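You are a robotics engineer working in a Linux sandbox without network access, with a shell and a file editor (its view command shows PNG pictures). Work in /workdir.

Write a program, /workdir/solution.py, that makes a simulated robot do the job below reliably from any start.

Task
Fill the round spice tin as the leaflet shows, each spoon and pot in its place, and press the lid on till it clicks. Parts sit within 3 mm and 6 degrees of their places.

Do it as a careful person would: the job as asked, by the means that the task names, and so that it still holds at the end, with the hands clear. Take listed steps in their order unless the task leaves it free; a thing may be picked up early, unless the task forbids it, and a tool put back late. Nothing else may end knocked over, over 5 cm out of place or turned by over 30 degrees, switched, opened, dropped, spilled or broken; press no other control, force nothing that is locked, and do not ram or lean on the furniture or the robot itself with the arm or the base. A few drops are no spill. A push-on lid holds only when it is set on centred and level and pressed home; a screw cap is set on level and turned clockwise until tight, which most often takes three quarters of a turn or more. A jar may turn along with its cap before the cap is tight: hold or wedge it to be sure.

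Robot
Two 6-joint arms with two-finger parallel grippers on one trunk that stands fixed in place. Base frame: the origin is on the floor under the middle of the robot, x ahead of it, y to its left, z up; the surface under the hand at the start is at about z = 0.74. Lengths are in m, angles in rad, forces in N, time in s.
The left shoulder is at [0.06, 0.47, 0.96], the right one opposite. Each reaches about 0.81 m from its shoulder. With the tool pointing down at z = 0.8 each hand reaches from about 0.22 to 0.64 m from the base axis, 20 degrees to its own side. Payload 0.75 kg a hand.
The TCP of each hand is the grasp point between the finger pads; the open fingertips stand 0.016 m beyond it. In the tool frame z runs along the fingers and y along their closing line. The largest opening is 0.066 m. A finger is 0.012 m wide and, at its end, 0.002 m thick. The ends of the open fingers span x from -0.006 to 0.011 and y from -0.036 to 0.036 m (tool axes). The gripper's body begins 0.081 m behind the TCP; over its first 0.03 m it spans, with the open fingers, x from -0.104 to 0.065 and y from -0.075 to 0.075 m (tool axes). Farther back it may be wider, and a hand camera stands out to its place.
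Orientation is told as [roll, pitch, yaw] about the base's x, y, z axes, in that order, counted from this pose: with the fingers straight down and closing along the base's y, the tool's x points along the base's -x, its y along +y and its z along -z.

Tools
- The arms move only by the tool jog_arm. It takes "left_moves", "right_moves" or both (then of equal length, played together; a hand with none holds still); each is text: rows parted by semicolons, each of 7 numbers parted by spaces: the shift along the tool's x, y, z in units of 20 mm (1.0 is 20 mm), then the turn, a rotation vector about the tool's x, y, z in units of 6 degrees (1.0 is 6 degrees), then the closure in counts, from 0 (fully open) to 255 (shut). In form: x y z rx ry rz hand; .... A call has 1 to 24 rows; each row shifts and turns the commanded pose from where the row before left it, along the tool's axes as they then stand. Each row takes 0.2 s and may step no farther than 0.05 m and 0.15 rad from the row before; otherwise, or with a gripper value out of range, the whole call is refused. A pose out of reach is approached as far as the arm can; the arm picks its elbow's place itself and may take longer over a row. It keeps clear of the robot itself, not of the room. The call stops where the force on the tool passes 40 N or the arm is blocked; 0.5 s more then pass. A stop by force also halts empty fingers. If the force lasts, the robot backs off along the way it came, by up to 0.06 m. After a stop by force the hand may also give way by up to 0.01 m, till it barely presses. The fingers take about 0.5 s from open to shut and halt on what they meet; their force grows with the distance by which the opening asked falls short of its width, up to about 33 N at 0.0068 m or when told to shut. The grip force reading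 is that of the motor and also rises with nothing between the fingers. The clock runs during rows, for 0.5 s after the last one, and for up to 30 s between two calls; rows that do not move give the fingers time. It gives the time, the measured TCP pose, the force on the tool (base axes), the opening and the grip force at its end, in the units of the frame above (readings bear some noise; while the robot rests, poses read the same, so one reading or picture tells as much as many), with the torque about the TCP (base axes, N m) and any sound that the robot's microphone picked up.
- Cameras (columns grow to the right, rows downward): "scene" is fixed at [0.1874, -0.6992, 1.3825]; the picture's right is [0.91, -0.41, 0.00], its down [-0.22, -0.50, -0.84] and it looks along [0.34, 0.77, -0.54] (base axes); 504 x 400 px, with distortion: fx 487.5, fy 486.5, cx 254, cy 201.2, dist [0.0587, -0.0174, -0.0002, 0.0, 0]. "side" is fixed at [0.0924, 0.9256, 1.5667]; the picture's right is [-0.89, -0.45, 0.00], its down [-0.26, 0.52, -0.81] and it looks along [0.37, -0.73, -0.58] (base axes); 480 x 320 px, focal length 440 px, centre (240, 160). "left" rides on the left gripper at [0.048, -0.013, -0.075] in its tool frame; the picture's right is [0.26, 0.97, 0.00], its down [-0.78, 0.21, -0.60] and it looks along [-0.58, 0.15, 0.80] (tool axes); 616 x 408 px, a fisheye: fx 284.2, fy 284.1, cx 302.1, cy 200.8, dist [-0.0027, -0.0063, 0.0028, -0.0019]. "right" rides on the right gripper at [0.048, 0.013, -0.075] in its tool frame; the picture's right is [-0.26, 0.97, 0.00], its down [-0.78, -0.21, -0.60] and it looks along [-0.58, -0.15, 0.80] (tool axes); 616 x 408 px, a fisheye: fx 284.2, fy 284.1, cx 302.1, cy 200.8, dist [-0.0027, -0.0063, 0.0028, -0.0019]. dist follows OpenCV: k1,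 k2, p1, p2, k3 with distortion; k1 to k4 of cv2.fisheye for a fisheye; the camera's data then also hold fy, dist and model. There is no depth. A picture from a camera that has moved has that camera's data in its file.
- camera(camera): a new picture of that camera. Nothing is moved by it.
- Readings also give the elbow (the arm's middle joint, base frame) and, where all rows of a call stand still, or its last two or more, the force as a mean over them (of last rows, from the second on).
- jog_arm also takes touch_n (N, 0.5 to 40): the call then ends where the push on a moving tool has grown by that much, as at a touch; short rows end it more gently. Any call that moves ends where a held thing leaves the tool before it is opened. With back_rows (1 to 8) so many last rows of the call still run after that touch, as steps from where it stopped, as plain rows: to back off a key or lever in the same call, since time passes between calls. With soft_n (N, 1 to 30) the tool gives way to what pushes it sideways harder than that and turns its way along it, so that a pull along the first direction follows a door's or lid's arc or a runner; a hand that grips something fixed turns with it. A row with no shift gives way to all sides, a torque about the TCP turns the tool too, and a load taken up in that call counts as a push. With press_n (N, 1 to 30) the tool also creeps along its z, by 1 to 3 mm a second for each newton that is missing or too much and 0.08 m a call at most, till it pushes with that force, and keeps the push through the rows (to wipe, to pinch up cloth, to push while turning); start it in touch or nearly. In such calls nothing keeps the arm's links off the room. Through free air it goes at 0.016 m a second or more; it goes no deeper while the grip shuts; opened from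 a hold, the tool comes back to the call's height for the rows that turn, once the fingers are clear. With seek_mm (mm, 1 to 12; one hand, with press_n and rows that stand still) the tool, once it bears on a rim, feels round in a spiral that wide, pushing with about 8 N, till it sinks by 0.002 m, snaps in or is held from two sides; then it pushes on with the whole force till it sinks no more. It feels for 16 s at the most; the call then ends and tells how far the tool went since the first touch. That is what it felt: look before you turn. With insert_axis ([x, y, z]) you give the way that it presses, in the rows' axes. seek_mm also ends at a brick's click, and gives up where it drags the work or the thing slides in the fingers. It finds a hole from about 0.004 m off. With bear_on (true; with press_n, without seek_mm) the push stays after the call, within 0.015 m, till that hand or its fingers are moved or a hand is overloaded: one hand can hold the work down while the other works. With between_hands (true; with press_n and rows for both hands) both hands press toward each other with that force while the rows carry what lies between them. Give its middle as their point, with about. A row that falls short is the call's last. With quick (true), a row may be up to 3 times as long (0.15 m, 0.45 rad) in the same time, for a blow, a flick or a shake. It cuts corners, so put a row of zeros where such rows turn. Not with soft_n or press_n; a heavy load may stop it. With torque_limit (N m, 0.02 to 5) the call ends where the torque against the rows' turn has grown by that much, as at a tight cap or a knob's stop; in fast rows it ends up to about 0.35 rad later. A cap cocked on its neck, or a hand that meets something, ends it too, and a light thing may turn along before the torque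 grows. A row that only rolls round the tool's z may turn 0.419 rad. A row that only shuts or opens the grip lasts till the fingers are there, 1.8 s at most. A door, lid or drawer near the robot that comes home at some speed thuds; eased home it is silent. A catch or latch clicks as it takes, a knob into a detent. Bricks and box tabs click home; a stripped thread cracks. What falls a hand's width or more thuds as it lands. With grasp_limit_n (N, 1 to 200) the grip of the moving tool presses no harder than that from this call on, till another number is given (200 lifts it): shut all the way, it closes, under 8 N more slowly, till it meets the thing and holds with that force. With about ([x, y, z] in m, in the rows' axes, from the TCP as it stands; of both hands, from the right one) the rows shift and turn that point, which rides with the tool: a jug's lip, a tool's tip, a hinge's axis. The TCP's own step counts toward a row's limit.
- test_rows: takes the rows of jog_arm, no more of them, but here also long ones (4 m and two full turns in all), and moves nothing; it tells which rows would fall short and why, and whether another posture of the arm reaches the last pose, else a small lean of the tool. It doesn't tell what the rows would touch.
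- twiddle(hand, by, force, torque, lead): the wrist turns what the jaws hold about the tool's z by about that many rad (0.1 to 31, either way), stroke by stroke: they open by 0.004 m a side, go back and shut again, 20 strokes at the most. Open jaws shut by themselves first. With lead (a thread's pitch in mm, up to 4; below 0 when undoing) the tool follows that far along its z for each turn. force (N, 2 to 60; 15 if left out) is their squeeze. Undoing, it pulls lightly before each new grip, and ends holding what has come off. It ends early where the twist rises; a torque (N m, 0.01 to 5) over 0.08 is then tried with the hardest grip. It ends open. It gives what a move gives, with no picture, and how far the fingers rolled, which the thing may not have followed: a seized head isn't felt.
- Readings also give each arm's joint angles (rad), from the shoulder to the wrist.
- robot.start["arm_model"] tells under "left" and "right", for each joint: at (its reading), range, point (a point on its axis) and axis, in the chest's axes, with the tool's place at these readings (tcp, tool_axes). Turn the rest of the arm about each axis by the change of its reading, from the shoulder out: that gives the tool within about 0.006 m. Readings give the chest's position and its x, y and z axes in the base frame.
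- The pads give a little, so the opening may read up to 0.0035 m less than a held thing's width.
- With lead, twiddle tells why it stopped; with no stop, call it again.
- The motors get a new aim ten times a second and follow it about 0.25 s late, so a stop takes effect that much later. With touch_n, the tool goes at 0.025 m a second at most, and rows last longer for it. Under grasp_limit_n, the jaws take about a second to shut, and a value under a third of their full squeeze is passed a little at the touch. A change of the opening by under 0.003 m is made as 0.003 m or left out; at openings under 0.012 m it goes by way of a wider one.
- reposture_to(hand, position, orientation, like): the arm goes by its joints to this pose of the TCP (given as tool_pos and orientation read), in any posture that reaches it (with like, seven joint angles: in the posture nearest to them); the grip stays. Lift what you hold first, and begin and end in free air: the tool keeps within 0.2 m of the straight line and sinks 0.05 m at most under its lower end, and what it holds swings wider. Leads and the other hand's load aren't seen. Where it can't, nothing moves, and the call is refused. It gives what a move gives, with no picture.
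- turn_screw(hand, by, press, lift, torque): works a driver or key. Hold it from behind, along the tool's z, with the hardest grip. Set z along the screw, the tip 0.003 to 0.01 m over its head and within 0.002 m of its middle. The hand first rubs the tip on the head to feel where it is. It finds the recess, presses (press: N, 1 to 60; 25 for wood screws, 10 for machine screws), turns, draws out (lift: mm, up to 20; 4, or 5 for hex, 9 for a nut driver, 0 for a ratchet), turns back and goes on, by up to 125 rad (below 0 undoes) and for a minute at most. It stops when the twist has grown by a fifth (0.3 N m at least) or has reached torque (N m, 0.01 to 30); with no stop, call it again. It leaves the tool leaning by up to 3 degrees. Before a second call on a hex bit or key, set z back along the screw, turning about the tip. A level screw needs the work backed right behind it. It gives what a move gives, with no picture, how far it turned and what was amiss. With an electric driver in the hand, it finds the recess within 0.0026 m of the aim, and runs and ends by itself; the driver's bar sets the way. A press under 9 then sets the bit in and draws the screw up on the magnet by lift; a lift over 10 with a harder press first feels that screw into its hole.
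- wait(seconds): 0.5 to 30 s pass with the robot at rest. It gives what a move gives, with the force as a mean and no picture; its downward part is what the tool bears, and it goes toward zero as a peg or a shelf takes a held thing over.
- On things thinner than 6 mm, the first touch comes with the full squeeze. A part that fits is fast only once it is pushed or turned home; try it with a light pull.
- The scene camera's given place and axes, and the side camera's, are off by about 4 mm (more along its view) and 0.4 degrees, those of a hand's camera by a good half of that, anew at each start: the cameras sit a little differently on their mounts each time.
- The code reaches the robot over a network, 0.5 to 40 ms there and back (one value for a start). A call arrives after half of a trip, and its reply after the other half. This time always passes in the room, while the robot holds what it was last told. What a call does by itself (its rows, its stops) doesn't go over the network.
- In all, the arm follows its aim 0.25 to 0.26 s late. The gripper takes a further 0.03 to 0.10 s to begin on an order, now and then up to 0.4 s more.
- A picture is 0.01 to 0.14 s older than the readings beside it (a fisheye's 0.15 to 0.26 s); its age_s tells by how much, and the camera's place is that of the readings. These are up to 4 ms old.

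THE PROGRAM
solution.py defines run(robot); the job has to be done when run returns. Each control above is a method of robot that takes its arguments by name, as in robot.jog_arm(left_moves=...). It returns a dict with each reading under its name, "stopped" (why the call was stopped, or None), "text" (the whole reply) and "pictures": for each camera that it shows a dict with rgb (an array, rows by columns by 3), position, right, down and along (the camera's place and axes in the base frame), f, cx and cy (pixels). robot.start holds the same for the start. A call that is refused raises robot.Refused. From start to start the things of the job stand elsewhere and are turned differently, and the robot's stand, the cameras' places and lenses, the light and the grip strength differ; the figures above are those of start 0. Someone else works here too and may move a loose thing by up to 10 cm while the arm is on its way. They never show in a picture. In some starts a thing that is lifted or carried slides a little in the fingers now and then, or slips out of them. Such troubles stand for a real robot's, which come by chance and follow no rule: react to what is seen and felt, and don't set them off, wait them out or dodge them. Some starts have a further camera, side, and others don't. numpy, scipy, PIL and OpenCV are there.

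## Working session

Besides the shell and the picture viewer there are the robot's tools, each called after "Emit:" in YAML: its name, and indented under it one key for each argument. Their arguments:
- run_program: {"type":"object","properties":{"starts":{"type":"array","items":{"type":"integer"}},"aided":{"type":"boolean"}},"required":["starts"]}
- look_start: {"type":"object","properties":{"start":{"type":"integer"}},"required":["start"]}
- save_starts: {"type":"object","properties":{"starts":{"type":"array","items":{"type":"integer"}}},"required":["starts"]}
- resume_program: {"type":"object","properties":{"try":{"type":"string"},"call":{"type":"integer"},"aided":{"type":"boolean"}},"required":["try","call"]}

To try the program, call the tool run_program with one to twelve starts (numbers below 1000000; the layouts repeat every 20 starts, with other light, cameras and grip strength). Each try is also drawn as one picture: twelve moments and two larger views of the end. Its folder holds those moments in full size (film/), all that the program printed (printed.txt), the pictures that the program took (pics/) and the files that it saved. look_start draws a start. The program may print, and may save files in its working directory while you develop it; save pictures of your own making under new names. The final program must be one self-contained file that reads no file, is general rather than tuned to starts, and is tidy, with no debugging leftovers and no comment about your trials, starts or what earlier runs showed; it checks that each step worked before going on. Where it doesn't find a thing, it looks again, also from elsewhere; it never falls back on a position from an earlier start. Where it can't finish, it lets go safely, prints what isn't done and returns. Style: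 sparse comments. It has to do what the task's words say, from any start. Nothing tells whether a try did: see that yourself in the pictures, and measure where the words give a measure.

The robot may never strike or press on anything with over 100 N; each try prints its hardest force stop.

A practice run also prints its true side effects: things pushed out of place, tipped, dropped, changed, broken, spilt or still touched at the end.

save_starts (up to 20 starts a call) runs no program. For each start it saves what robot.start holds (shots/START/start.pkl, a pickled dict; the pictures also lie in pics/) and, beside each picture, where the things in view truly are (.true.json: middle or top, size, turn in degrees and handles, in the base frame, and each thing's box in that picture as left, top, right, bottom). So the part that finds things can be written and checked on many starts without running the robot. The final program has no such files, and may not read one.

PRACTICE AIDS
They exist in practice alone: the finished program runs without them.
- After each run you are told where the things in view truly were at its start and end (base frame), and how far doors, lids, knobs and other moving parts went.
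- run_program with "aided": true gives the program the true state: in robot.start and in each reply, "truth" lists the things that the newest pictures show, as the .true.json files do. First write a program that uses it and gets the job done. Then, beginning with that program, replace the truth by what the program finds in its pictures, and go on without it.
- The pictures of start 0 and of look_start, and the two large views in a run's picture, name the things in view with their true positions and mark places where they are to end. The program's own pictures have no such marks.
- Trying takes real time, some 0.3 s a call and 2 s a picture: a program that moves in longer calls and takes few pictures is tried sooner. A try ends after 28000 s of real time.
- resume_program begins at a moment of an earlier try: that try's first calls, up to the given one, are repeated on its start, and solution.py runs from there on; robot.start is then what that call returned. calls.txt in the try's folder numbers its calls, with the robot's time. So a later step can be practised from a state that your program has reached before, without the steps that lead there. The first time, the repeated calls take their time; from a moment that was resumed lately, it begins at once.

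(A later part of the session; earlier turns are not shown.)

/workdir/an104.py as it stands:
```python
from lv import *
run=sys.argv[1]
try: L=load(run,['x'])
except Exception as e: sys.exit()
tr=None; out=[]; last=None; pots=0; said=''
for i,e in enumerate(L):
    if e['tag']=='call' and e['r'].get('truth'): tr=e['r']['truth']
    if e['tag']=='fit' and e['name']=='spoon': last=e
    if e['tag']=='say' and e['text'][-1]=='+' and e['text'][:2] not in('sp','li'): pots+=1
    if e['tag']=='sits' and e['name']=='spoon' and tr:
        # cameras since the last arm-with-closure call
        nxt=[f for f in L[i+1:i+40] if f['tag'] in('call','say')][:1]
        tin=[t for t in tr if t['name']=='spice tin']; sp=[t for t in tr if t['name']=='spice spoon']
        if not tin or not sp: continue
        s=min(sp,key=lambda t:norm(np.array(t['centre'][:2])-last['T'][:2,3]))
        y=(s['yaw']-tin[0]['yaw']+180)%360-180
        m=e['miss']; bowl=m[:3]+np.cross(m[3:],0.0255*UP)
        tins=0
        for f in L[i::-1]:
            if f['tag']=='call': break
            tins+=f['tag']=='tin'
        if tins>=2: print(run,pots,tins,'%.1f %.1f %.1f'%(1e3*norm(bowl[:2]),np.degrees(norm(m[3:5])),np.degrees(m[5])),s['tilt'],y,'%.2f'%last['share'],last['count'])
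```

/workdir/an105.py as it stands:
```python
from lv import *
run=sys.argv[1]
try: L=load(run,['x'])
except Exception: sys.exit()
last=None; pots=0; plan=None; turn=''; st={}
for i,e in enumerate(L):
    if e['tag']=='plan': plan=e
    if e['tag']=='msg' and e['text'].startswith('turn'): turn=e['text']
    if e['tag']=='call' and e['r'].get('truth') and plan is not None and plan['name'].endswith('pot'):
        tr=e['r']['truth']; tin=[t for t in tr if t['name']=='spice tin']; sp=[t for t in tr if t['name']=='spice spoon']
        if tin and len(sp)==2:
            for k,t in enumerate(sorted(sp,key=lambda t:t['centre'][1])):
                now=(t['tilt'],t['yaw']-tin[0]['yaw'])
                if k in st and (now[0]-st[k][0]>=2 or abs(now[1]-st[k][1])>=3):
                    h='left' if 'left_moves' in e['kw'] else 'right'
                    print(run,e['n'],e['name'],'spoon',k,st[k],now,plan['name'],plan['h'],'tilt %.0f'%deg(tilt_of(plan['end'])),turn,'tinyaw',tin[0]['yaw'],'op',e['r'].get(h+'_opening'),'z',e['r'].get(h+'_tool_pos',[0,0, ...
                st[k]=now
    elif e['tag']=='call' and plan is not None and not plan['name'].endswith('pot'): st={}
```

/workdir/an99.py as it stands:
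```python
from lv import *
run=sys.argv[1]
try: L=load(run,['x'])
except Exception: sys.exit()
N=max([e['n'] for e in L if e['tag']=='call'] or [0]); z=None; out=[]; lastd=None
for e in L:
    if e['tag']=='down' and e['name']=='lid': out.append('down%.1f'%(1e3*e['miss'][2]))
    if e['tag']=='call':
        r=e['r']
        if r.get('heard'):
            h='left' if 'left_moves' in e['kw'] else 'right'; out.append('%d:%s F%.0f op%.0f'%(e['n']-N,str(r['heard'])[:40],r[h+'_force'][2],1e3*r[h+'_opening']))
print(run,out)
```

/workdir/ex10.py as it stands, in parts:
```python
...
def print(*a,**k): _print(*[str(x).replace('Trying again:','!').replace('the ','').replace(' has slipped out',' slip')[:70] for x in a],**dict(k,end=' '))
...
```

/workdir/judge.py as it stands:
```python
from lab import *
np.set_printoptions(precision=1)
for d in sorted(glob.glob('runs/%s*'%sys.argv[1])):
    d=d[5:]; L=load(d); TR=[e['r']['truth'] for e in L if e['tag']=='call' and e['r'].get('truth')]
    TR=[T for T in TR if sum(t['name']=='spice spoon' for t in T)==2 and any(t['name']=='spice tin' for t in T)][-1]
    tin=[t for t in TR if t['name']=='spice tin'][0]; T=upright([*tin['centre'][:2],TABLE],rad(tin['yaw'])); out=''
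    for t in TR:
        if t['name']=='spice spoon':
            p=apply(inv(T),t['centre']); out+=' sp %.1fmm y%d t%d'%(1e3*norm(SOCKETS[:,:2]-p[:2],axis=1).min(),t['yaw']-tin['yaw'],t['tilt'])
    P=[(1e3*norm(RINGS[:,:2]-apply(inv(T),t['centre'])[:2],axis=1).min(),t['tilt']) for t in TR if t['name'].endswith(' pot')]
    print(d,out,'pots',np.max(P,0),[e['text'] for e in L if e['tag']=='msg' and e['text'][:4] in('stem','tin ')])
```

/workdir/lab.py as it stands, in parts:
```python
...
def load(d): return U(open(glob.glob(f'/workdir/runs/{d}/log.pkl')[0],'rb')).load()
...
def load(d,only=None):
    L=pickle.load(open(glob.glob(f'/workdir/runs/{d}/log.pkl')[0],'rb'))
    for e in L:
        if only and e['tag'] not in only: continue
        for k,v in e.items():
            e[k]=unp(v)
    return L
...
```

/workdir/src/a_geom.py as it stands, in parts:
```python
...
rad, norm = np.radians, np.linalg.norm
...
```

Emit:
run_program:
  starts: [92,93,94,95,96,97,98,99]
  aided: true

```text
start 92: the program ran to its end; ended at 1197 s after 722 calls; force stops 0; side effects: none; picture: runs/042_start92/film.png
truly, at the start (base frame, m): spice tin middle [0.388, -0.125, 0.762], turned -82.0 degrees; salt pot middle [0.409, 0.123, 0.767], turned 96.0 degrees; chilli pot middle [0.482, 0.03, 0.767], turned 89.0 degrees; turmeric pot middle [0.337, 0.118, 0.767], turned 94.0 degrees; cardamom pot middle [0.324, 0.032, 0.767], turned 82.0 degrees; cumin pot middle [0.563, 0.146, 0.767], turned 85.0 degrees; pepper pot middle [0.399, 0.035, 0.767], turned 90.0 degrees; coriander pot middle [0.486, 0.143, 0.767], turned 88.0 degrees; spice spoon middle [0.658, 0.123, 0.779], turned -82.0 degrees; spice spoon middle [0.668, 0.053, 0.779], turned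 -82.0 degrees; spice tin lid middle [0.645, -0.109, 0.772], turned 83.0 degrees; mister pump middle [0.409, 0.215, 0.817], turned -90.0 degrees; mister cap middle [0.33, 0.225, 0.765], turned 90.0 degrees; mister collar middle [0.41, 0.28, 0.76], turned 90.0 degrees; spray button middle [0.33, 0.288, 0.756], turned -90.0 degrees; mister board middle [0.375, 0.3, 0.786], turned -90.0 degrees
truly, at the end (base frame, m): spice tin middle [0.387, -0.128, 0.762], turned -82.0 degrees; salt pot middle [0.387, -0.129, 0.771], turned -12.0 degrees; chilli pot middle [0.396, -0.193, 0.771], turned -52.0 degrees; turmeric pot middle [0.448, -0.153, 0.771], turned -47.0 degrees; cardamom pot middle [0.437, -0.089, 0.771], turned -31.0 degrees; cumin pot middle [0.378, -0.065, 0.771], turned -27.0 degrees; pepper pot middle [0.327, -0.105, 0.771], turned 139.0 degrees; coriander pot middle [0.337, -0.168, 0.771], turned 79.0 degrees; spice spoon middle [0.359, -0.201, 0.775], turned -84.0 degrees; spice spoon middle [0.311, -0.14, 0.775], turned -83.0 degrees; spice tin lid middle [0.387, -0.128, 0.806], turned 11.0 degrees; mister pump middle [0.409, 0.215, 0.817], turned -90.0 degrees; mister bottle middle [0.39, 0.362, 0.81], turned -90.0 degrees; kulfi cone middle [0.426, -0.319, 0.764], turned -90.0 degrees; cone lid middle [0.317, -0.33, 0.75], turned 90.0 degrees; spray button middle [0.33, 0.288, 0.756], turned -90.0 degrees
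sp- sp+ sp- sp- sp+ sa+ ca+ tu+ Trying again: the chilli pot is not where it was
ch+ co- co+ pe+ cu+ li+ The tin is filled and its lid has clicked home.

start 93: the program ran to its end; ended at 1007 s after 605 calls; force stops 0; side effects: none; picture: runs/042_start93/film.png
truly, at the start (base frame, m): spice tin middle [0.398, -0.106, 0.762], turned -87.0 degrees; salt pot middle [0.398, 0.112, 0.767], turned 100.0 degrees; chilli pot middle [0.482, 0.049, 0.767], turned 81.0 degrees; turmeric pot middle [0.321, 0.133, 0.767], turned 85.0 degrees; cardamom pot middle [0.315, 0.056, 0.767], turned 82.0 degrees; cumin pot middle [0.558, 0.101, 0.767], turned 80.0 degrees; pepper pot middle [0.405, 0.043, 0.767], turned 90.0 degrees; coriander pot middle [0.477, 0.153, 0.767], turned 88.0 degrees; spice spoon middle [0.635, 0.12, 0.779], turned -77.0 degrees; spice spoon middle [0.651, 0.052, 0.779], turned -77.0 degrees; spice tin lid middle [0.639, -0.115, 0.772], turned 97.0 degrees; mister pump middle [0.409, 0.215, 0.817], turned -90.0 degrees; mister cap middle [0.33, 0.225, 0.765], turned 90.0 degrees; kulfi cone middle [0.426, -0.319, 0.764], turned -90.0 degrees; cone lid middle [0.317, -0.33, 0.75], turned 90.0 degrees; spray button middle [0.33, 0.288, 0.756], turned -90.0 degrees
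truly, at the end (base frame, m): spice tin middle [0.401, -0.104, 0.762], turned -87.0 degrees; salt pot middle [0.401, -0.104, 0.771], turned -18.0 degrees; chilli pot middle [0.404, -0.168, 0.771], turned 8.0 degrees; turmeric pot middle [0.459, -0.134, 0.771], turned -61.0 degrees; cardamom pot middle [0.455, -0.07, 0.771], turned -45.0 degrees; cumin pot middle [0.398, -0.04, 0.771], turned -23.0 degrees; pepper pot middle [0.344, -0.074, 0.771], turned 134.0 degrees; coriander pot middle [0.347, -0.138, 0.771], turned -116.0 degrees; spice spoon middle [0.366, -0.173, 0.775], turned -88.0 degrees; spice spoon middle [0.325, -0.107, 0.775], turned -87.0 degrees; spice tin lid middle [0.401, -0.104, 0.806], turned 50.0 degrees; mister pump middle [0.409, 0.215, 0.817], turned -90.0 degrees; mister bottle middle [0.39, 0.362, 0.81], turned -90.0 degrees; kulfi cone middle [0.426, -0.319, 0.764], turned -90.0 degrees; spray button middle [0.33, 0.288, 0.756], turned -90.0 degrees; cone lid middle [0.317, -0.33, 0.75], turned 90.0 degrees
sp- sp+ sp+ sa+ ca+ tu+ ch+ co- co+ pe+ cu+ li+ The tin is filled and its lid has clicked home.

start 94: the program ran to its end; ended at 1054 s after 617 calls; force stops 0; side effects: none; picture: runs/042_start94/film.png
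truly, at the start (base frame, m): spice tin middle [0.386, -0.137, 0.762], turned -92.0 degrees; salt pot middle [0.405, 0.143, 0.767], turned 70.0 degrees; chilli pot middle [0.497, 0.055, 0.767], turned 92.0 degrees; turmeric pot middle [0.303, 0.116, 0.767], turned 113.0 degrees; cardamom pot middle [0.31, 0.039, 0.767], turned 90.0 degrees; cumin pot middle [0.562, 0.139, 0.767], turned 101.0 degrees; pepper pot middle [0.397, 0.034, 0.767], turned 67.0 degrees; coriander pot middle [0.485, 0.125, 0.767], turned 90.0 degrees; spice spoon middle [0.644, 0.148, 0.779], turned -79.0 degrees; spice spoon middle [0.657, 0.079, 0.779], turned -79.0 degrees; spice tin lid middle [0.642, -0.106, 0.772], turned 87.0 degrees; mister pump middle [0.409, 0.215, 0.817], turned -90.0 degrees; mister cap middle [0.33, 0.225, 0.765], turned 90.0 degrees; kulfi cone middle [0.426, -0.319, 0.764], turned -90.0 degrees; mister collar middle [0.41, 0.28, 0.76], turned 90.0 degrees; mister bottle middle [0.39, 0.362, 0.81], turned -90.0 degrees
truly, at the end (base frame, m): spice tin middle [0.388, -0.131, 0.762], turned -92.0 degrees; salt pot middle [0.388, -0.131, 0.771], turned -65.0 degrees; chilli pot middle [0.385, -0.195, 0.771], turned 24.0 degrees; turmeric pot middle [0.442, -0.165, 0.771], turned -39.0 degrees; cardamom pot middle [0.445, -0.101, 0.771], turned -44.0 degrees; cumin pot middle [0.391, -0.066, 0.771], turned -21.0 degrees; pepper pot middle [0.333, -0.096, 0.771], turned 104.0 degrees; coriander pot middle [0.331, -0.162, 0.771], turned 84.0 degrees; spice spoon middle [0.347, -0.197, 0.775], turned -95.0 degrees; spice spoon middle [0.31, -0.128, 0.775], turned -92.0 degrees; spice tin lid middle [0.388, -0.131, 0.806], turned 15.0 degrees; mister pump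 middle [0.409, 0.215, 0.817], turned -90.0 degrees; mister bottle middle [0.39, 0.362, 0.81], turned -90.0 degrees; kulfi cone middle [0.426, -0.319, 0.764], turned -90.0 degrees; spray button middle [0.33, 0.288, 0.756], turned -90.0 degrees; cone lid middle [0.317, -0.33, 0.75], turned 90.0 degrees
sp- sp+ sp+ sa+ ca+ tu+ ch- ch+ co- co+ pe+ cu+ li+ The tin is filled and its lid has clicked home.

start 95: the program ran to its end; ended at 1219 s after 724 calls; force stops 0; side effects: none; picture: runs/042_start95/film.png
truly, at the start (base frame, m): spice tin middle [0.401, -0.104, 0.762], turned -89.0 degrees; salt pot middle [0.401, 0.151, 0.767], turned 99.0 degrees; chilli pot middle [0.475, 0.05, 0.767], turned 82.0 degrees; turmeric pot middle [0.3, 0.127, 0.767], turned 101.0 degrees; cardamom pot middle [0.325, 0.05, 0.767], turned 108.0 degrees; cumin pot middle [0.558, 0.046, 0.767], turned 80.0 degrees; pepper pot middle [0.403, 0.058, 0.767], turned 83.0 degrees; coriander pot middle [0.525, 0.15, 0.767], turned 79.0 degrees; spice spoon middle [0.672, 0.125, 0.779], turned -100.0 degrees; spice spoon middle [0.659, 0.056, 0.779], turned -100.0 degrees; spice tin lid middle [0.665, -0.12, 0.772], turned 90.0 degrees; mister pump middle [0.409, 0.215, 0.817], turned -90.0 degrees; mister cap middle [0.33, 0.225, 0.765], turned 90.0 degrees; spray button middle [0.33, 0.288, 0.756], turned -90.0 degrees; mister collar middle [0.41, 0.28, 0.76], turned 90.0 degrees; kulfi cone middle [0.426, -0.319, 0.764], turned -90.0 degrees
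truly, at the end (base frame, m): spice tin middle [0.404, -0.107, 0.762], turned -88.0 degrees; salt pot middle [0.403, -0.107, 0.771], turned -45.0 degrees; chilli pot middle [0.406, -0.172, 0.771], turned 1.0 degrees; turmeric pot middle [0.461, -0.138, 0.771], turned -52.0 degrees; cardamom pot middle [0.458, -0.073, 0.771], turned -5.0 degrees; cumin pot middle [0.402, -0.043, 0.771], turned 53.0 degrees; pepper pot middle [0.346, -0.077, 0.771], turned 65.0 degrees; coriander pot middle [0.349, -0.141, 0.771], turned 68.0 degrees; spice spoon middle [0.367, -0.176, 0.775], turned -88.0 degrees; spice spoon middle [0.326, -0.109, 0.775], turned -89.0 degrees; spice tin lid middle [0.404, -0.107, 0.806], turned 41.0 degrees; mister pump middle [0.409, 0.215, 0.817], turned -90.0 degrees; mister bottle middle [0.39, 0.362, 0.81], turned -90.0 degrees; spray button middle [0.33, 0.288, 0.756], turned -90.0 degrees; kulfi cone middle [0.426, -0.319, 0.764], turned -90.0 degrees; cone lid middle [0.317, -0.33, 0.75], turned 90.0 degrees
sp+ sp- sp+ Trying again: the left arm was stopped: stopped in row 4 (left hand): the held thing left the tool; the commanded pose is now the measured one
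sa+ Trying again: the right arm was stopped: stopped in row 7 (right hand): the held thing left the tool; the commanded pose is now the measured one
ca+ tu+ ch+ co- co+ pe+ cu+ li+ The tin is filled and its lid has clicked home.

start 96: the program ran to its end; ended at 1085 s after 662 calls; force stops 0; side effects: none; picture: runs/042_start96/film.png
truly, at the start (base frame, m): spice tin middle [0.414, -0.117, 0.762], turned -95.0 degrees; salt pot middle [0.412, 0.113, 0.767], turned 85.0 degrees; chilli pot middle [0.486, 0.053, 0.767], turned 87.0 degrees; turmeric pot middle [0.317, 0.116, 0.767], turned 73.0 degrees; cardamom pot middle [0.333, 0.034, 0.767], turned 96.0 degrees; cumin pot middle [0.565, 0.138, 0.767], turned 101.0 degrees; pepper pot middle [0.411, 0.035, 0.767], turned 85.0 degrees; coriander pot middle [0.486, 0.141, 0.767], turned 88.0 degrees; spice spoon middle [0.67, 0.12, 0.779], turned -76.0 degrees; spice spoon middle [0.687, 0.052, 0.779], turned -76.0 degrees; spice tin lid middle [0.657, -0.114, 0.772], turned 99.0 degrees; mister pump middle [0.409, 0.215, 0.817], turned -90.0 degrees; mister cap middle [0.33, 0.225, 0.765], turned 90.0 degrees; mister collar middle [0.41, 0.28, 0.76], turned 90.0 degrees; mister bottle middle [0.39, 0.362, 0.81], turned -90.0 degrees; spray button middle [0.33, 0.288, 0.756], turned -90.0 degrees
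truly, at the end (base frame, m): spice tin middle [0.416, -0.114, 0.762], turned -96.0 degrees; salt pot middle [0.417, -0.113, 0.771], turned -45.0 degrees; chilli pot middle [0.41, -0.179, 0.771], turned -45.0 degrees; turmeric pot middle [0.468, -0.152, 0.771], turned -82.0 degrees; cardamom pot middle [0.475, -0.088, 0.771], turned -17.0 degrees; cumin pot middle [0.423, -0.05, 0.771], turned -24.0 degrees; pepper pot middle [0.363, -0.076, 0.771], turned 59.0 degrees; coriander pot middle [0.358, -0.14, 0.771], turned -115.0 degrees; spice spoon middle [0.372, -0.177, 0.775], turned -98.0 degrees; spice spoon middle [0.339, -0.106, 0.775], turned -95.0 degrees; spice tin lid middle [0.416, -0.114, 0.806], turned 44.0 degrees; mister pump middle [0.409, 0.215, 0.817], turned -90.0 degrees; mister bottle middle [0.39, 0.362, 0.81], turned -90.0 degrees; spray button middle [0.33, 0.288, 0.756], turned -90.0 degrees; kulfi cone middle [0.426, -0.319, 0.764], turned -90.0 degrees; cone lid middle [0.317, -0.33, 0.75], turned 90.0 degrees
sp- sp+ sp+ sa+ ca+ tu+ ch- ch+ co- co+ pe+ cu+ li+ The tin is filled and its lid has clicked home.

start 97: the program ran to its end; ended at 1028 s after 602 calls; force stops 0; side effects: none; picture: runs/042_start97/film.png
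truly, at the start (base frame, m): spice tin middle [0.38, -0.112, 0.762], turned -98.0 degrees; salt pot middle [0.412, 0.151, 0.767], turned 93.0 degrees; chilli pot middle [0.489, 0.045, 0.767], turned 92.0 degrees; turmeric pot middle [0.32, 0.128, 0.767], turned 115.0 degrees; cardamom pot middle [0.316, 0.05, 0.767], turned 88.0 degrees; cumin pot middle [0.557, 0.13, 0.767], turned 105.0 degrees; pepper pot middle [0.393, 0.051, 0.767], turned 90.0 degrees; coriander pot middle [0.485, 0.125, 0.767], turned 90.0 degrees; spice spoon middle [0.667, 0.107, 0.779], turned -99.0 degrees; spice spoon middle [0.657, 0.038, 0.779], turned -99.0 degrees; spice tin lid middle [0.632, -0.113, 0.772], turned 88.0 degrees; mister pump middle [0.409, 0.215, 0.817], turned -90.0 degrees; kulfi cone middle [0.426, -0.319, 0.764], turned -90.0 degrees; mister cap middle [0.33, 0.225, 0.765], turned 90.0 degrees; cone lid middle [0.317, -0.33, 0.75], turned 90.0 degrees; cone rest middle [0.425, -0.355, 0.746], turned -90.0 degrees
truly, at the end (base frame, m): spice tin middle [0.381, -0.111, 0.762], turned -99.0 degrees; salt pot middle [0.381, -0.11, 0.771], turned -35.0 degrees; chilli pot middle [0.371, -0.175, 0.771], turned -1.0 degrees; turmeric pot middle [0.431, -0.152, 0.771], turned -43.0 degrees; cardamom pot middle [0.44, -0.087, 0.771], turned -41.0 degrees; cumin pot middle [0.391, -0.047, 0.771], turned -23.0 degrees; pepper pot middle [0.331, -0.071, 0.771], turned 50.0 degrees; coriander pot middle [0.32, -0.134, 0.771], turned -92.0 degrees; spice spoon middle [0.332, -0.172, 0.775], turned -99.0 degrees; spice spoon middle [0.304, -0.1, 0.775], turned -102.0 degrees; spice tin lid middle [0.381, -0.111, 0.806], turned 29.0 degrees; mister pump middle [0.409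, 0.215, 0.817], turned -90.0 degrees; mister bottle middle [0.39, 0.362, 0.81], turned -90.0 degrees; spray button middle [0.33, 0.288, 0.756], turned -90.0 degrees; kulfi cone middle [0.426, -0.319, 0.764], turned -90.0 degrees; cone lid middle [0.317, -0.33, 0.75], turned 90.0 degrees
sp- sp+ sp+ sa+ ca+ tu+ ch- ch+ co- co+ pe+ cu+ li+ The tin is filled and its lid has clicked home.

start 98: the program ran to its end; ended at 1041 s after 608 calls; force stops 0; side effects: none; picture: runs/042_start98/film.png
truly, at the start (base frame, m): spice tin middle [0.404, -0.118, 0.762], turned -100.0 degrees; salt pot middle [0.399, 0.13, 0.767], turned 69.0 degrees; chilli pot middle [0.502, 0.039, 0.767], turned 88.0 degrees; turmeric pot middle [0.314, 0.143, 0.767], turned 114.0 degrees; cardamom pot middle [0.313, 0.051, 0.767], turned 82.0 degrees; cumin pot middle [0.552, 0.137, 0.767], turned 90.0 degrees; pepper pot middle [0.421, 0.05, 0.767], turned 105.0 degrees; coriander pot middle [0.485, 0.125, 0.767], turned 90.0 degrees; spice spoon middle [0.674, 0.121, 0.779], turned -107.0 degrees; spice spoon middle [0.654, 0.054, 0.779], turned -107.0 degrees; spice tin lid middle [0.647, -0.11, 0.772], turned 90.0 degrees; mister pump middle [0.409, 0.215, 0.817], turned -90.0 degrees; mister cap middle [0.33, 0.225, 0.765], turned 90.0 degrees; mister collar middle [0.41, 0.28, 0.76], turned 90.0 degrees; mister bottle middle [0.39, 0.362, 0.81], turned -90.0 degrees; spray button middle [0.33, 0.288, 0.756], turned -90.0 degrees
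truly, at the end (base frame, m): spice tin middle [0.403, -0.117, 0.762], turned -100.0 degrees; salt pot middle [0.403, -0.117, 0.771], turned 134.0 degrees; chilli pot middle [0.391, -0.181, 0.771], turned -123.0 degrees; turmeric pot middle [0.453, -0.16, 0.771], turned -51.0 degrees; cardamom pot middle [0.463, -0.096, 0.771], turned -42.0 degrees; cumin pot middle [0.414, -0.054, 0.771], turned -51.0 degrees; pepper pot middle [0.353, -0.075, 0.771], turned 74.0 degrees; coriander pot middle [0.342, -0.14, 0.771], turned -103.0 degrees; spice spoon middle [0.353, -0.177, 0.775], turned -100.0 degrees; spice spoon middle [0.327, -0.104, 0.775], turned -99.0 degrees; spice tin lid middle [0.403, -0.117, 0.806], turned 30.0 degrees; mister pump middle [0.409, 0.215, 0.817], turned -90.0 degrees; mister bottle middle [0.39, 0.362, 0.81], turned -90.0 degrees; kulfi cone middle [0.426, -0.319, 0.764], turned -90.0 degrees; cone lid middle [0.317, -0.33, 0.75], turned 90.0 degrees; spray button middle [0.33, 0.288, 0.756], turned -90.0 degrees
sp- sp- sp+ sp+ sa+ ca+ tu+ ch- ch+ co- co+ pe+ cu+ li+ The tin is filled and its lid has clicked home.

start 99: the program ran to its end; ended at 1289 s after 760 calls; force stops 0; side effects: none; picture: runs/042_start99/film.png
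truly, at the start (base frame, m): spice tin middle [0.429, -0.121, 0.762], turned -89.0 degrees; salt pot middle [0.405, 0.125, 0.767], turned 99.0 degrees; chilli pot middle [0.473, 0.039, 0.767], turned 87.0 degrees; turmeric pot middle [0.334, 0.138, 0.767], turned 82.0 degrees; cardamom pot middle [0.327, 0.052, 0.767], turned 91.0 degrees; cumin pot middle [0.559, 0.141, 0.767], turned 95.0 degrees; pepper pot middle [0.402, 0.045, 0.767], turned 90.0 degrees; coriander pot middle [0.482, 0.121, 0.767], turned 87.0 degrees; spice spoon middle [0.656, 0.149, 0.779], turned -106.0 degrees; spice spoon middle [0.637, 0.082, 0.779], turned -106.0 degrees; spice tin lid middle [0.649, -0.115, 0.772], turned 90.0 degrees; mister pump middle [0.409, 0.215, 0.817], turned -90.0 degrees; mister cap middle [0.33, 0.225, 0.765], turned 90.0 degrees; spray button middle [0.33, 0.288, 0.756], turned -90.0 degrees; mister collar middle [0.41, 0.28, 0.76], turned 90.0 degrees; mister bottle middle [0.39, 0.362, 0.81], turned -90.0 degrees
truly, at the end (base frame, m): spice tin middle [0.427, -0.116, 0.762], turned -89.0 degrees; salt pot middle [0.427, -0.116, 0.771], turned 110.0 degrees; chilli pot middle [0.428, -0.181, 0.771], turned 9.0 degrees; turmeric pot middle [0.483, -0.148, 0.771], turned -65.0 degrees; cardamom pot middle [0.483, -0.082, 0.771], turned -2.0 degrees; cumin pot middle [0.427, -0.051, 0.771], turned -25.0 degrees; pepper pot middle [0.37, -0.084, 0.771], turned 132.0 degrees; coriander pot middle [0.372, -0.148, 0.771], turned -86.0 degrees; spice spoon middle [0.389, -0.184, 0.775], turned -90.0 degrees; spice spoon middle [0.349, -0.117, 0.775], turned -87.0 degrees; spice tin lid middle [0.427, -0.116, 0.806], turned 31.0 degrees; mister pump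 middle [0.409, 0.215, 0.817], turned -90.0 degrees; mister bottle middle [0.39, 0.362, 0.81], turned -90.0 degrees; cone lid middle [0.317, -0.33, 0.75], turned 90.0 degrees; kulfi cone middle [0.426, -0.319, 0.764], turned -90.0 degrees; spray button middle [0.33, 0.288, 0.756], turned -90.0 degrees
sp- sp+ sp+ sa+ Trying again: the right arm was stopped: stopped in row 6 (right hand): the held thing left the tool; the commanded pose is now the measured one
Trying again: the right arm was stopped: stopped in row 9 (right hand): the held thing left the tool; the commanded pose is now the measured one
ca+ tu+ ch+ Trying again: the left arm was stopped: stopped in row 7 (left hand): the held thing left the tool; the commanded pose is now the measured one
co- co+ pe+ cu+ li+ The tin is filled and its lid has clicked home.
```

```bash
cd /workdir && python3 judge.py 042 | cut -c1-100; for d in runs/042*; do python3 an104.py ${d#runs/}; done | awk '$2>0'; for d in runs/042*; do python3 an105.py ${d#runs/}; python3 an99.py ${d#runs/}; done
```

```text
042_start92  sp 1.4mm y-2 t0 sp 1.9mm y-1 t0 pots [1.4 0. ] ['tin again [ 0.1 -0.1 -0.3]', 'stem [0.
042_start93  sp 0.9mm y-1 t0 sp 2.5mm y0 t0 pots [1.2 0. ] ['tin again [ 0.1  0.3 -0.8]', 'stem [-1.
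042_start94  sp 0.6mm y-3 t0 sp 0.4mm y0 t0 pots [0.9 0. ] ['tin again [-0.2 -0.1  0. ]', 'stem [-0.
042_start95  sp 0.3mm y0 t0 sp 0.8mm y-1 t0 pots [1. 0.] ['tin again [-0.1 -0.   0. ]', 'stem [-1.9 
042_start96  sp 2.1mm y-2 t0 sp 0.9mm y1 t0 pots [1.4 0. ] ['tin again [ 0.   0.2 -1.2]', 'stem [-2.
042_start97  sp 0.3mm y0 t0 sp 1.3mm y-3 t0 pots [1.6 0. ] ['tin again [ 0.1 -0.1 -0.1]', 'stem [ 0.
042_start98  sp 0.3mm y0 t0 sp 1.3mm y1 t0 pots [1.6 0. ] ['tin again [ 0.1 -0.6 -0. ]', 'stem [-0. 
042_start99  sp 0.5mm y-1 t0 sp 0.5mm y2 t0 pots [1.3 0. ] ['tin again [ 0.2  0.2 -0.2]', 'stem [-0.
042_start92 7 3 0.1 0.3 -2.2 0 -2.0 0.67 87
042_start92 7 6 0.3 0.4 -1.9 0 -2.0 0.67 87
042_start93 7 3 0.7 1.0 -0.5 0 -1.0 0.60 78
042_start93 7 6 1.1 0.5 -0.3 0 0.0 0.70 85
042_start94 7 3 0.8 0.7 0.2 0 -3.0 0.59 76
042_start94 7 6 0.5 0.3 0.2 0 0.0 0.74 90
042_start95 7 3 0.4 0.1 -0.2 0 0.0 0.55 69
042_start95 7 6 0.5 0.5 -2.5 0 -1.0 0.61 73
042_start96 7 3 0.7 0.2 -0.9 0 -2.0 0.59 75
042_start96 7 6 0.6 0.6 1.6 0 1.0 0.72 87
042_start97 7 3 0.3 0.4 -1.3 0 0.0 0.59 76
042_start97 7 6 1.1 1.0 -2.0 0 -3.0 0.62 76
042_start98 7 3 0.6 0.5 1.1 0 0.0 0.54 69
042_start98 7 6 0.6 0.7 1.7 0 1.0 0.65 73
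042_start99 7 3 0.5 0.5 -0.6 0 -1.0 0.54 68
042_start99 7 6 0.2 0.7 1.6 0 2.0 0.58 69
042_start92 ['down1.3', '-5:snap F17 op0']
042_start93 ['down1.0', '-5:snap F15 op0']
042_start94 ['down2.3', '-6:snap F21 op0']
042_start95 ['down2.0', '-5:snap F15 op0']
042_start96 ['down1.7', '-5:snap F14 op0']
042_start97 ['down3.3', '-5:snap F12 op0']
042_start98 ['down1.3', '-5:snap F14 op0']
042_start99 ['down-0.8', '-6:snap F18 op0']
```

```bash
cd /workdir && cat > an106.py <<'EOF'
from lv import *
run=sys.argv[1]
try: L=load(run,['x'])
except Exception: sys.exit()
g=None; n0=0; out=[]; z0=0; t0=0; grips=0; lastt=0
for i,e in enumerate(L):
    if e['tag']=='gripped': g=e['name']; n0=n; t0=lastt; grips+=1; p0=lastp
    if e['tag']=='call':
        n=e['n']; r=e['r']; h='left' if 'left_moves' in e['kw'] else 'right'
        if e['name']=='jog_arm': lastt=r.get('time',0); lastp=np.array(r[h+'_tool_pos'])
        if r.get('stopped') and 'left the tool' in r['stopped'] and g:
            out.append('%s(+%d calls, %.1fs, dz %.0f dxy %.0f)'%(g[:5],n-n0,lastt-t0,1e3*(lastp-p0)[2],1e3*norm((lastp-p0)[:2])))
if out: print(run,grips,*out)
EOF
for d in runs/0[12]*_* runs/03[0-36]_* runs/04*; do [ -f $d/log.pkl ] && python3 an106.py ${d#runs/}; done 2>&1 | tail -50; ls -d runs/*/log.pkl | wc -l; cat runs/037_start106/printed.txt
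```

```text
022_start18 5 salt (+7 calls, 16.1s, dz 50 dxy 251)
023_start5 9 peppe(+8 calls, 14.1s, dz 141 dxy 86)
023_start8 13 chill(+2 calls, 5.0s, dz 77 dxy 45)
025_start35 13 cumin(+2 calls, 4.3s, dz 81 dxy 21)
026_start41 4 carda(+2 calls, 3.9s, dz 80 dxy 9)
026_start44 5 turme(+2 calls, 4.0s, dz 81 dxy 12)
027_start52 19 chill(+2 calls, 3.7s, dz 75 dxy 3) cumin(+2 calls, 4.2s, dz 84 dxy 4)
027_start54 6 spoon(+51 calls, 84.2s, dz 13 dxy 456)
029_start57 20 spoon(+8 calls, 8.2s, dz 6 dxy 5)
032_start58 23 spoon(+29 calls, 52.4s, dz -14 dxy 377)
032_start59 11 spoon(+1 calls, 1.7s, dz 16 dxy 4) spoon(+1 calls, 1.4s, dz 15 dxy 3) spoon(+1 calls, 1.6s, dz 13 dxy 2) spoon(+69 calls, 76.7s, dz 48 dxy 113)
033_start64 25 spoon(+1 calls, 1.5s, dz 5 dxy 5)
042_start95 15 salt (+2 calls, 3.8s, dz 78 dxy 4) carda(+1 calls, 2.5s, dz 26 dxy 2)
042_start99 17 carda(+2 calls, 4.1s, dz 81 dxy 14) carda(+2 calls, 4.7s, dz 80 dxy 24) coria(+2 calls, 4.1s, dz 70 dxy 31)
103
Trying again: the spoon was not seen in the hand
Trying again: the spoon's place is out of reach
Trying again: the spoon's place is out of reach
Trying again: the spoon was not gripped
Trying again: the left arm did not come to its place
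Trying again: the right arm was stopped: stopped in row 24 (right hand): the held thing left the tool; the commanded pose is now the measured one
Trying again: the right arm was stopped: stopped in row 4 (right hand): the held thing left the tool; the commanded pose is now the measured one
The tin is filled and its lid has clicked home.
```

Emit:
run_program:
  starts: [106,100,101,102,103,104]
  aided: true

```text
start 106: the program ran to its end; ended at 1678 s after 974 calls; force stops 0; side effects: none; picture: runs/043_start106/film.png
truly, at the start (base frame, m): spice tin middle [0.404, -0.112, 0.762], turned -98.0 degrees; salt pot middle [0.41, 0.127, 0.767], turned 97.0 degrees; chilli pot middle [0.486, 0.053, 0.767], turned 102.0 degrees; turmeric pot middle [0.331, 0.135, 0.767], turned 99.0 degrees; cardamom pot middle [0.318, 0.048, 0.767], turned 107.0 degrees; cumin pot middle [0.56, 0.116, 0.767], turned 84.0 degrees; pepper pot middle [0.404, 0.045, 0.767], turned 94.0 degrees; coriander pot middle [0.484, 0.142, 0.767], turned 88.0 degrees; spice spoon middle [0.677, 0.136, 0.779], turned -106.0 degrees; spice spoon middle [0.658, 0.069, 0.779], turned -106.0 degrees; spice tin lid middle [0.641, -0.12, 0.772], turned 88.0 degrees; mister pump middle [0.409, 0.215, 0.817], turned -90.0 degrees; kulfi cone middle [0.426, -0.319, 0.764], turned -90.0 degrees; mister cap middle [0.33, 0.225, 0.765], turned 90.0 degrees; cone lid middle [0.317, -0.33, 0.75], turned 90.0 degrees; cone rest middle [0.425, -0.355, 0.746], turned -90.0 degrees
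truly, at the end (base frame, m): spice tin middle [0.405, -0.113, 0.762], turned -97.0 degrees; salt pot middle [0.405, -0.113, 0.771], turned -30.0 degrees; chilli pot middle [0.397, -0.178, 0.771], turned -75.0 degrees; turmeric pot middle [0.457, -0.152, 0.771], turned -78.0 degrees; cardamom pot middle [0.464, -0.089, 0.771], turned -10.0 degrees; cumin pot middle [0.413, -0.05, 0.771], turned -43.0 degrees; pepper pot middle [0.354, -0.075, 0.771], turned 67.0 degrees; coriander pot middle [0.345, -0.139, 0.771], turned -46.0 degrees; spice spoon middle [0.358, -0.176, 0.775], turned -97.0 degrees; spice spoon middle [0.328, -0.103, 0.775], turned -99.0 degrees; spice tin lid middle [0.405, -0.113, 0.806], turned 61.0 degrees; mister pump middle [0.409, 0.215, 0.817], turned -90.0 degrees; mister bottle middle [0.39, 0.362, 0.81], turned -90.0 degrees; cone lid middle [0.317, -0.33, 0.75], turned 90.0 degrees; kulfi cone middle [0.426, -0.319, 0.764], turned -90.0 degrees; kulfi cone middle [0.426, -0.391, 0.764], turned -90.0 degrees
sp- sp+ sp- sp- sp- sp+ sa+ ca+ Trying again: the turmeric pot is not where it was
tu+ Trying again: the left arm was stopped: stopped in row 12 (left hand): the held thing left the tool; the commanded pose is now the measured one
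ch- ch- ch+ Trying again: the left arm was stopped: stopped in row 15 (left hand): the held thing left the tool; the commanded pose is now the measured one
co+ Trying again: the left arm was stopped: stopped in row 6 (left hand): the held thing left the tool; the commanded pose is now the measured one
pe+ cu+ Trying again: the right arm did not come to its place
Trying again: the right arm did not come to its place
li+ The tin is filled and its lid has clicked home.

start 100: the program ran to its end; ended at 1048 s after 646 calls; force stops 0; side effects: none; picture: runs/043_start100/film.png
truly, at the start (base frame, m): spice tin middle [0.422, -0.116, 0.762], turned -85.0 degrees; salt pot middle [0.403, 0.117, 0.767], turned 82.0 degrees; chilli pot middle [0.502, 0.047, 0.767], turned 90.0 degrees; turmeric pot middle [0.304, 0.123, 0.767], turned 108.0 degrees; cardamom pot middle [0.294, 0.043, 0.767], turned 87.0 degrees; cumin pot middle [0.556, 0.143, 0.767], turned 91.0 degrees; pepper pot middle [0.403, 0.04, 0.767], turned 110.0 degrees; coriander pot middle [0.486, 0.147, 0.767], turned 85.0 degrees; spice spoon middle [0.65, 0.121, 0.779], turned -86.0 degrees; spice spoon middle [0.655, 0.051, 0.779], turned -86.0 degrees; spice tin lid middle [0.668, -0.134, 0.772], turned 91.0 degrees; mister pump middle [0.409, 0.215, 0.817], turned -90.0 degrees; mister cap middle [0.33, 0.225, 0.765], turned 90.0 degrees; spray button middle [0.33, 0.288, 0.756], turned -90.0 degrees; mister collar middle [0.41, 0.28, 0.76], turned 90.0 degrees; kulfi cone middle [0.426, -0.319, 0.764], turned -90.0 degrees
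truly, at the end (base frame, m): spice tin middle [0.426, -0.119, 0.762], turned -86.0 degrees; salt pot middle [0.426, -0.119, 0.771], turned -26.0 degrees; chilli pot middle [0.43, -0.184, 0.771], turned 10.0 degrees; turmeric pot middle [0.484, -0.147, 0.771], turned -28.0 degrees; cardamom pot middle [0.48, -0.083, 0.771], turned -18.0 degrees; cumin pot middle [0.421, -0.054, 0.771], turned -24.0 degrees; pepper pot middle [0.367, -0.09, 0.771], turned 124.0 degrees; coriander pot middle [0.372, -0.154, 0.771], turned -101.0 degrees; spice spoon middle [0.391, -0.189, 0.775], turned -85.0 degrees; spice spoon middle [0.348, -0.123, 0.775], turned -87.0 degrees; spice tin lid middle [0.426, -0.119, 0.806], turned 45.0 degrees; mister pump middle [0.409, 0.215, 0.817], turned -90.0 degrees; mister bottle middle [0.39, 0.362, 0.81], turned -90.0 degrees; spray button middle [0.33, 0.288, 0.756], turned -90.0 degrees; cone lid middle [0.317, -0.33, 0.75], turned 90.0 degrees; kulfi cone middle [0.426, -0.319, 0.764], turned -90.0 degrees
sp- sp+ sp+ sa+ ca+ tu+ ch- ch+ co- co+ pe+ cu+ li+ The tin is filled and its lid has clicked home.

start 101: the program ran to its end; ended at 1021 s after 662 calls; force stops 0; side effects: none; picture: runs/043_start101/film.png
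truly, at the start (base frame, m): spice tin middle [0.382, -0.122, 0.762], turned -84.0 degrees; salt pot middle [0.406, 0.135, 0.767], turned 104.0 degrees; chilli pot middle [0.508, 0.047, 0.767], turned 98.0 degrees; turmeric pot middle [0.325, 0.135, 0.767], turned 92.0 degrees; cardamom pot middle [0.295, 0.039, 0.767], turned 85.0 degrees; cumin pot middle [0.561, 0.144, 0.767], turned 100.0 degrees; pepper pot middle [0.425, 0.031, 0.767], turned 83.0 degrees; coriander pot middle [0.487, 0.131, 0.767], turned 92.0 degrees; spice spoon middle [0.683, 0.135, 0.779], turned -87.0 degrees; spice spoon middle [0.686, 0.065, 0.779], turned -87.0 degrees; spice tin lid middle [0.621, -0.108, 0.772], turned 87.0 degrees; mister pump middle [0.409, 0.215, 0.817], turned -90.0 degrees; kulfi cone middle [0.426, -0.319, 0.764], turned -90.0 degrees; mister cap middle [0.33, 0.225, 0.765], turned 90.0 degrees; cone lid middle [0.317, -0.33, 0.75], turned 90.0 degrees; cone rest middle [0.425, -0.355, 0.746], turned -90.0 degrees
truly, at the end (base frame, m): spice tin middle [0.386, -0.13, 0.762], turned -84.0 degrees; salt pot middle [0.386, -0.129, 0.771], turned -8.0 degrees; chilli pot middle [0.394, -0.194, 0.771], turned -53.0 degrees; turmeric pot middle [0.446, -0.156, 0.771], turned -60.0 degrees; cardamom pot middle [0.439, -0.092, 0.771], turned -39.0 degrees; cumin pot middle [0.379, -0.065, 0.771], turned -22.0 degrees; pepper pot middle [0.328, -0.104, 0.771], turned 69.0 degrees; coriander pot middle [0.335, -0.167, 0.771], turned 97.0 degrees; spice spoon middle [0.356, -0.201, 0.775], turned -84.0 degrees; spice spoon middle [0.31, -0.138, 0.775], turned -82.0 degrees; spice tin lid middle [0.386, -0.13, 0.806], turned 33.0 degrees; mister pump middle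 [0.409, 0.215, 0.817], turned -90.0 degrees; mister bottle middle [0.39, 0.362, 0.81], turned -90.0 degrees; kulfi cone middle [0.426, -0.319, 0.764], turned -90.0 degrees; cone lid middle [0.317, -0.33, 0.75], turned 90.0 degrees; spray button middle [0.33, 0.288, 0.756], turned -90.0 degrees
sp+ sp+ sa+ ca+ tu+ ch+ co- co+ pe+ cu+ li+ The tin is filled and its lid has clicked home.

start 102: the program ran to its end; ended at 1024 s after 621 calls; force stops 0; side effects: none; picture: runs/043_start102/film.png
truly, at the start (base frame, m): spice tin middle [0.398, -0.123, 0.762], turned -90.0 degrees; salt pot middle [0.413, 0.125, 0.767], turned 88.0 degrees; chilli pot middle [0.499, 0.033, 0.767], turned 98.0 degrees; turmeric pot middle [0.34, 0.147, 0.767], turned 82.0 degrees; cardamom pot middle [0.297, 0.067, 0.767], turned 90.0 degrees; cumin pot middle [0.564, 0.149, 0.767], turned 98.0 degrees; pepper pot middle [0.379, 0.042, 0.767], turned 87.0 degrees; coriander pot middle [0.483, 0.142, 0.767], turned 99.0 degrees; spice spoon middle [0.644, 0.15, 0.779], turned -81.0 degrees; spice spoon middle [0.655, 0.081, 0.779], turned -81.0 degrees; spice tin lid middle [0.63, -0.128, 0.772], turned 86.0 degrees; mister pump middle [0.409, 0.215, 0.817], turned -90.0 degrees; mister cap middle [0.33, 0.225, 0.765], turned 90.0 degrees; mister collar middle [0.41, 0.28, 0.76], turned 90.0 degrees; mister bottle middle [0.39, 0.362, 0.81], turned -90.0 degrees; spray button middle [0.33, 0.288, 0.756], turned -90.0 degrees
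truly, at the end (base frame, m): spice tin middle [0.399, -0.124, 0.762], turned -91.0 degrees; salt pot middle [0.4, -0.124, 0.771], turned -12.0 degrees; chilli pot middle [0.397, -0.189, 0.771], turned -61.0 degrees; turmeric pot middle [0.454, -0.158, 0.771], turned -68.0 degrees; cardamom pot middle [0.456, -0.092, 0.771], turned 14.0 degrees; cumin pot middle [0.4, -0.06, 0.771], turned -33.0 degrees; pepper pot middle [0.344, -0.09, 0.771], turned 97.0 degrees; coriander pot middle [0.343, -0.155, 0.771], turned 46.0 degrees; spice spoon middle [0.359, -0.191, 0.775], turned -91.0 degrees; spice spoon middle [0.322, -0.122, 0.775], turned -92.0 degrees; spice tin lid middle [0.399, -0.124, 0.806], turned 35.0 degrees; mister pump middle [0.409, 0.215, 0.817], turned -90.0 degrees; mister bottle middle [0.39, 0.362, 0.81], turned -90.0 degrees; spray button middle [0.33, 0.288, 0.756], turned -90.0 degrees; kulfi cone middle [0.426, -0.319, 0.764], turned -90.0 degrees; cone lid middle [0.317, -0.33, 0.75], turned 90.0 degrees
sp- sp+ sp+ sa+ ca+ tu+ ch+ co- co+ pe+ cu+ li+ The tin is filled and its lid has clicked home.

start 103: the program ran to its end; ended at 1198 s after 709 calls; force stops 0; side effects: none; picture: runs/043_start103/film.png
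truly, at the start (base frame, m): spice tin middle [0.411, -0.119, 0.762], turned -78.0 degrees; salt pot middle [0.396, 0.145, 0.767], turned 105.0 degrees; chilli pot middle [0.534, 0.048, 0.767], turned 80.0 degrees; turmeric pot middle [0.301, 0.126, 0.767], turned 86.0 degrees; cardamom pot middle [0.328, 0.047, 0.767], turned 91.0 degrees; cumin pot middle [0.558, 0.143, 0.767], turned 80.0 degrees; pepper pot middle [0.447, 0.046, 0.767], turned 100.0 degrees; coriander pot middle [0.479, 0.141, 0.767], turned 80.0 degrees; spice spoon middle [0.661, 0.125, 0.779], turned -86.0 degrees; spice spoon middle [0.666, 0.055, 0.779], turned -86.0 degrees; spice tin lid middle [0.649, -0.115, 0.772], turned 90.0 degrees; duster middle [0.533, 0.616, 0.76], its own corners [[0.491, 0.579, 0.744], [0.447, 0.636, 0.756], [0.622, 0.639, 0.744], [0.596, 0.58, 0.745]], 24% lying open; blue tape gun middle [0.469, 0.883, 0.769], turned 0.0 degrees; cone lid middle [0.317, -0.33, 0.75], turned 90.0 degrees; kulfi cone middle [0.426, -0.319, 0.764], turned -90.0 degrees; mister bottle middle [0.39, 0.362, 0.81], turned -90.0 degrees
truly, at the end (base frame, m): spice tin middle [0.411, -0.121, 0.762], turned -79.0 degrees; salt pot middle [0.411, -0.12, 0.771], turned -18.0 degrees; chilli pot middle [0.423, -0.183, 0.771], turned -20.0 degrees; turmeric pot middle [0.472, -0.142, 0.771], turned -62.0 degrees; cardamom pot middle [0.46, -0.077, 0.771], turned -15.0 degrees; cumin pot middle [0.398, -0.056, 0.771], turned -34.0 degrees; pepper pot middle [0.35, -0.1, 0.771], turned 111.0 degrees; coriander pot middle [0.362, -0.164, 0.771], turned 138.0 degrees; spice spoon middle [0.386, -0.194, 0.775], turned -80.0 degrees; spice spoon middle [0.336, -0.135, 0.775], turned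 -79.0 degrees; spice tin lid middle [0.411, -0.121, 0.806], turned 41.0 degrees; mister pump middle [0.409, 0.215, 0.817], turned -90.0 degrees; mister bottle middle [0.39, 0.362, 0.81], turned -90.0 degrees; kulfi cone middle [0.426, -0.319, 0.764], turned -90.0 degrees; cone lid middle [0.317, -0.33, 0.75], turned 90.0 degrees; spray button middle [0.33, 0.288, 0.756], turned -90.0 degrees
sp- sp+ sp+ Trying again: the left arm was stopped: stopped in row 2 (left hand): the held thing left the tool; the commanded pose is now the measured one
sa+ ca+ tu+ ch- ch+ co- co+ pe+ cu+ li+ The tin is filled and its lid has clicked home.

start 104: the program ran to its end; ended at 1203 s after 709 calls; force stops 0; side effects: none; picture: runs/043_start104/film.png
truly, at the start (base frame, m): spice tin middle [0.41, -0.118, 0.762], turned -99.0 degrees; salt pot middle [0.403, 0.124, 0.767], turned 120.0 degrees; chilli pot middle [0.486, 0.053, 0.767], turned 86.0 degrees; turmeric pot middle [0.299, 0.141, 0.767], turned 84.0 degrees; cardamom pot middle [0.297, 0.055, 0.767], turned 96.0 degrees; cumin pot middle [0.559, 0.152, 0.767], turned 94.0 degrees; pepper pot middle [0.378, 0.043, 0.767], turned 91.0 degrees; coriander pot middle [0.485, 0.125, 0.767], turned 90.0 degrees; spice spoon middle [0.663, 0.129, 0.779], turned -94.0 degrees; spice spoon middle [0.658, 0.059, 0.779], turned -94.0 degrees; spice tin lid middle [0.655, -0.113, 0.772], turned 89.0 degrees; mister pump middle [0.409, 0.215, 0.817], turned -90.0 degrees; kulfi cone middle [0.426, -0.319, 0.764], turned -90.0 degrees; cone lid middle [0.317, -0.33, 0.75], turned 90.0 degrees; mister cap middle [0.33, 0.225, 0.765], turned 90.0 degrees; cone rest middle [0.425, -0.355, 0.746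], turned -90.0 degrees
truly, at the end (base frame, m): spice tin middle [0.417, -0.119, 0.762], turned -100.0 degrees; salt pot middle [0.417, -0.118, 0.771], turned 1.0 degrees; chilli pot middle [0.406, -0.183, 0.771], turned -5.0 degrees; turmeric pot middle [0.466, -0.161, 0.771], turned -85.0 degrees; cardamom pot middle [0.477, -0.097, 0.771], turned -34.0 degrees; cumin pot middle [0.429, -0.055, 0.771], turned -53.0 degrees; pepper pot middle [0.368, -0.077, 0.771], turned 110.0 degrees; coriander pot middle [0.357, -0.141, 0.771], turned -150.0 degrees; spice spoon middle [0.367, -0.179, 0.775], turned -99.0 degrees; spice spoon middle [0.341, -0.105, 0.775], turned -100.0 degrees; spice tin lid middle [0.417, -0.119, 0.806], turned 39.0 degrees; mister pump middle [0.409, 0.215, 0.817], turned -90.0 degrees; mister bottle middle [0.39, 0.362, 0.81], turned -90.0 degrees; kulfi cone middle [0.426, -0.319, 0.764], turned -90.0 degrees; cone lid middle [0.317, -0.33, 0.75], turned 90.0 degrees; spray button middle [0.33, 0.288, 0.756], turned -90.0 degrees
sp- sp+ sp+ sa+ ca+ tu+ ch+ co- co+ pe+ Trying again: the left arm was stopped: stopped in row 13 (left hand): the held thing left the tool; the commanded pose is now the measured one
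Trying again: the left arm was stopped: stopped in row 7 (left hand): the held thing left the tool; the commanded pose is now the measured one
cu+ li+ The tin is filled and its lid has clicked home.
```

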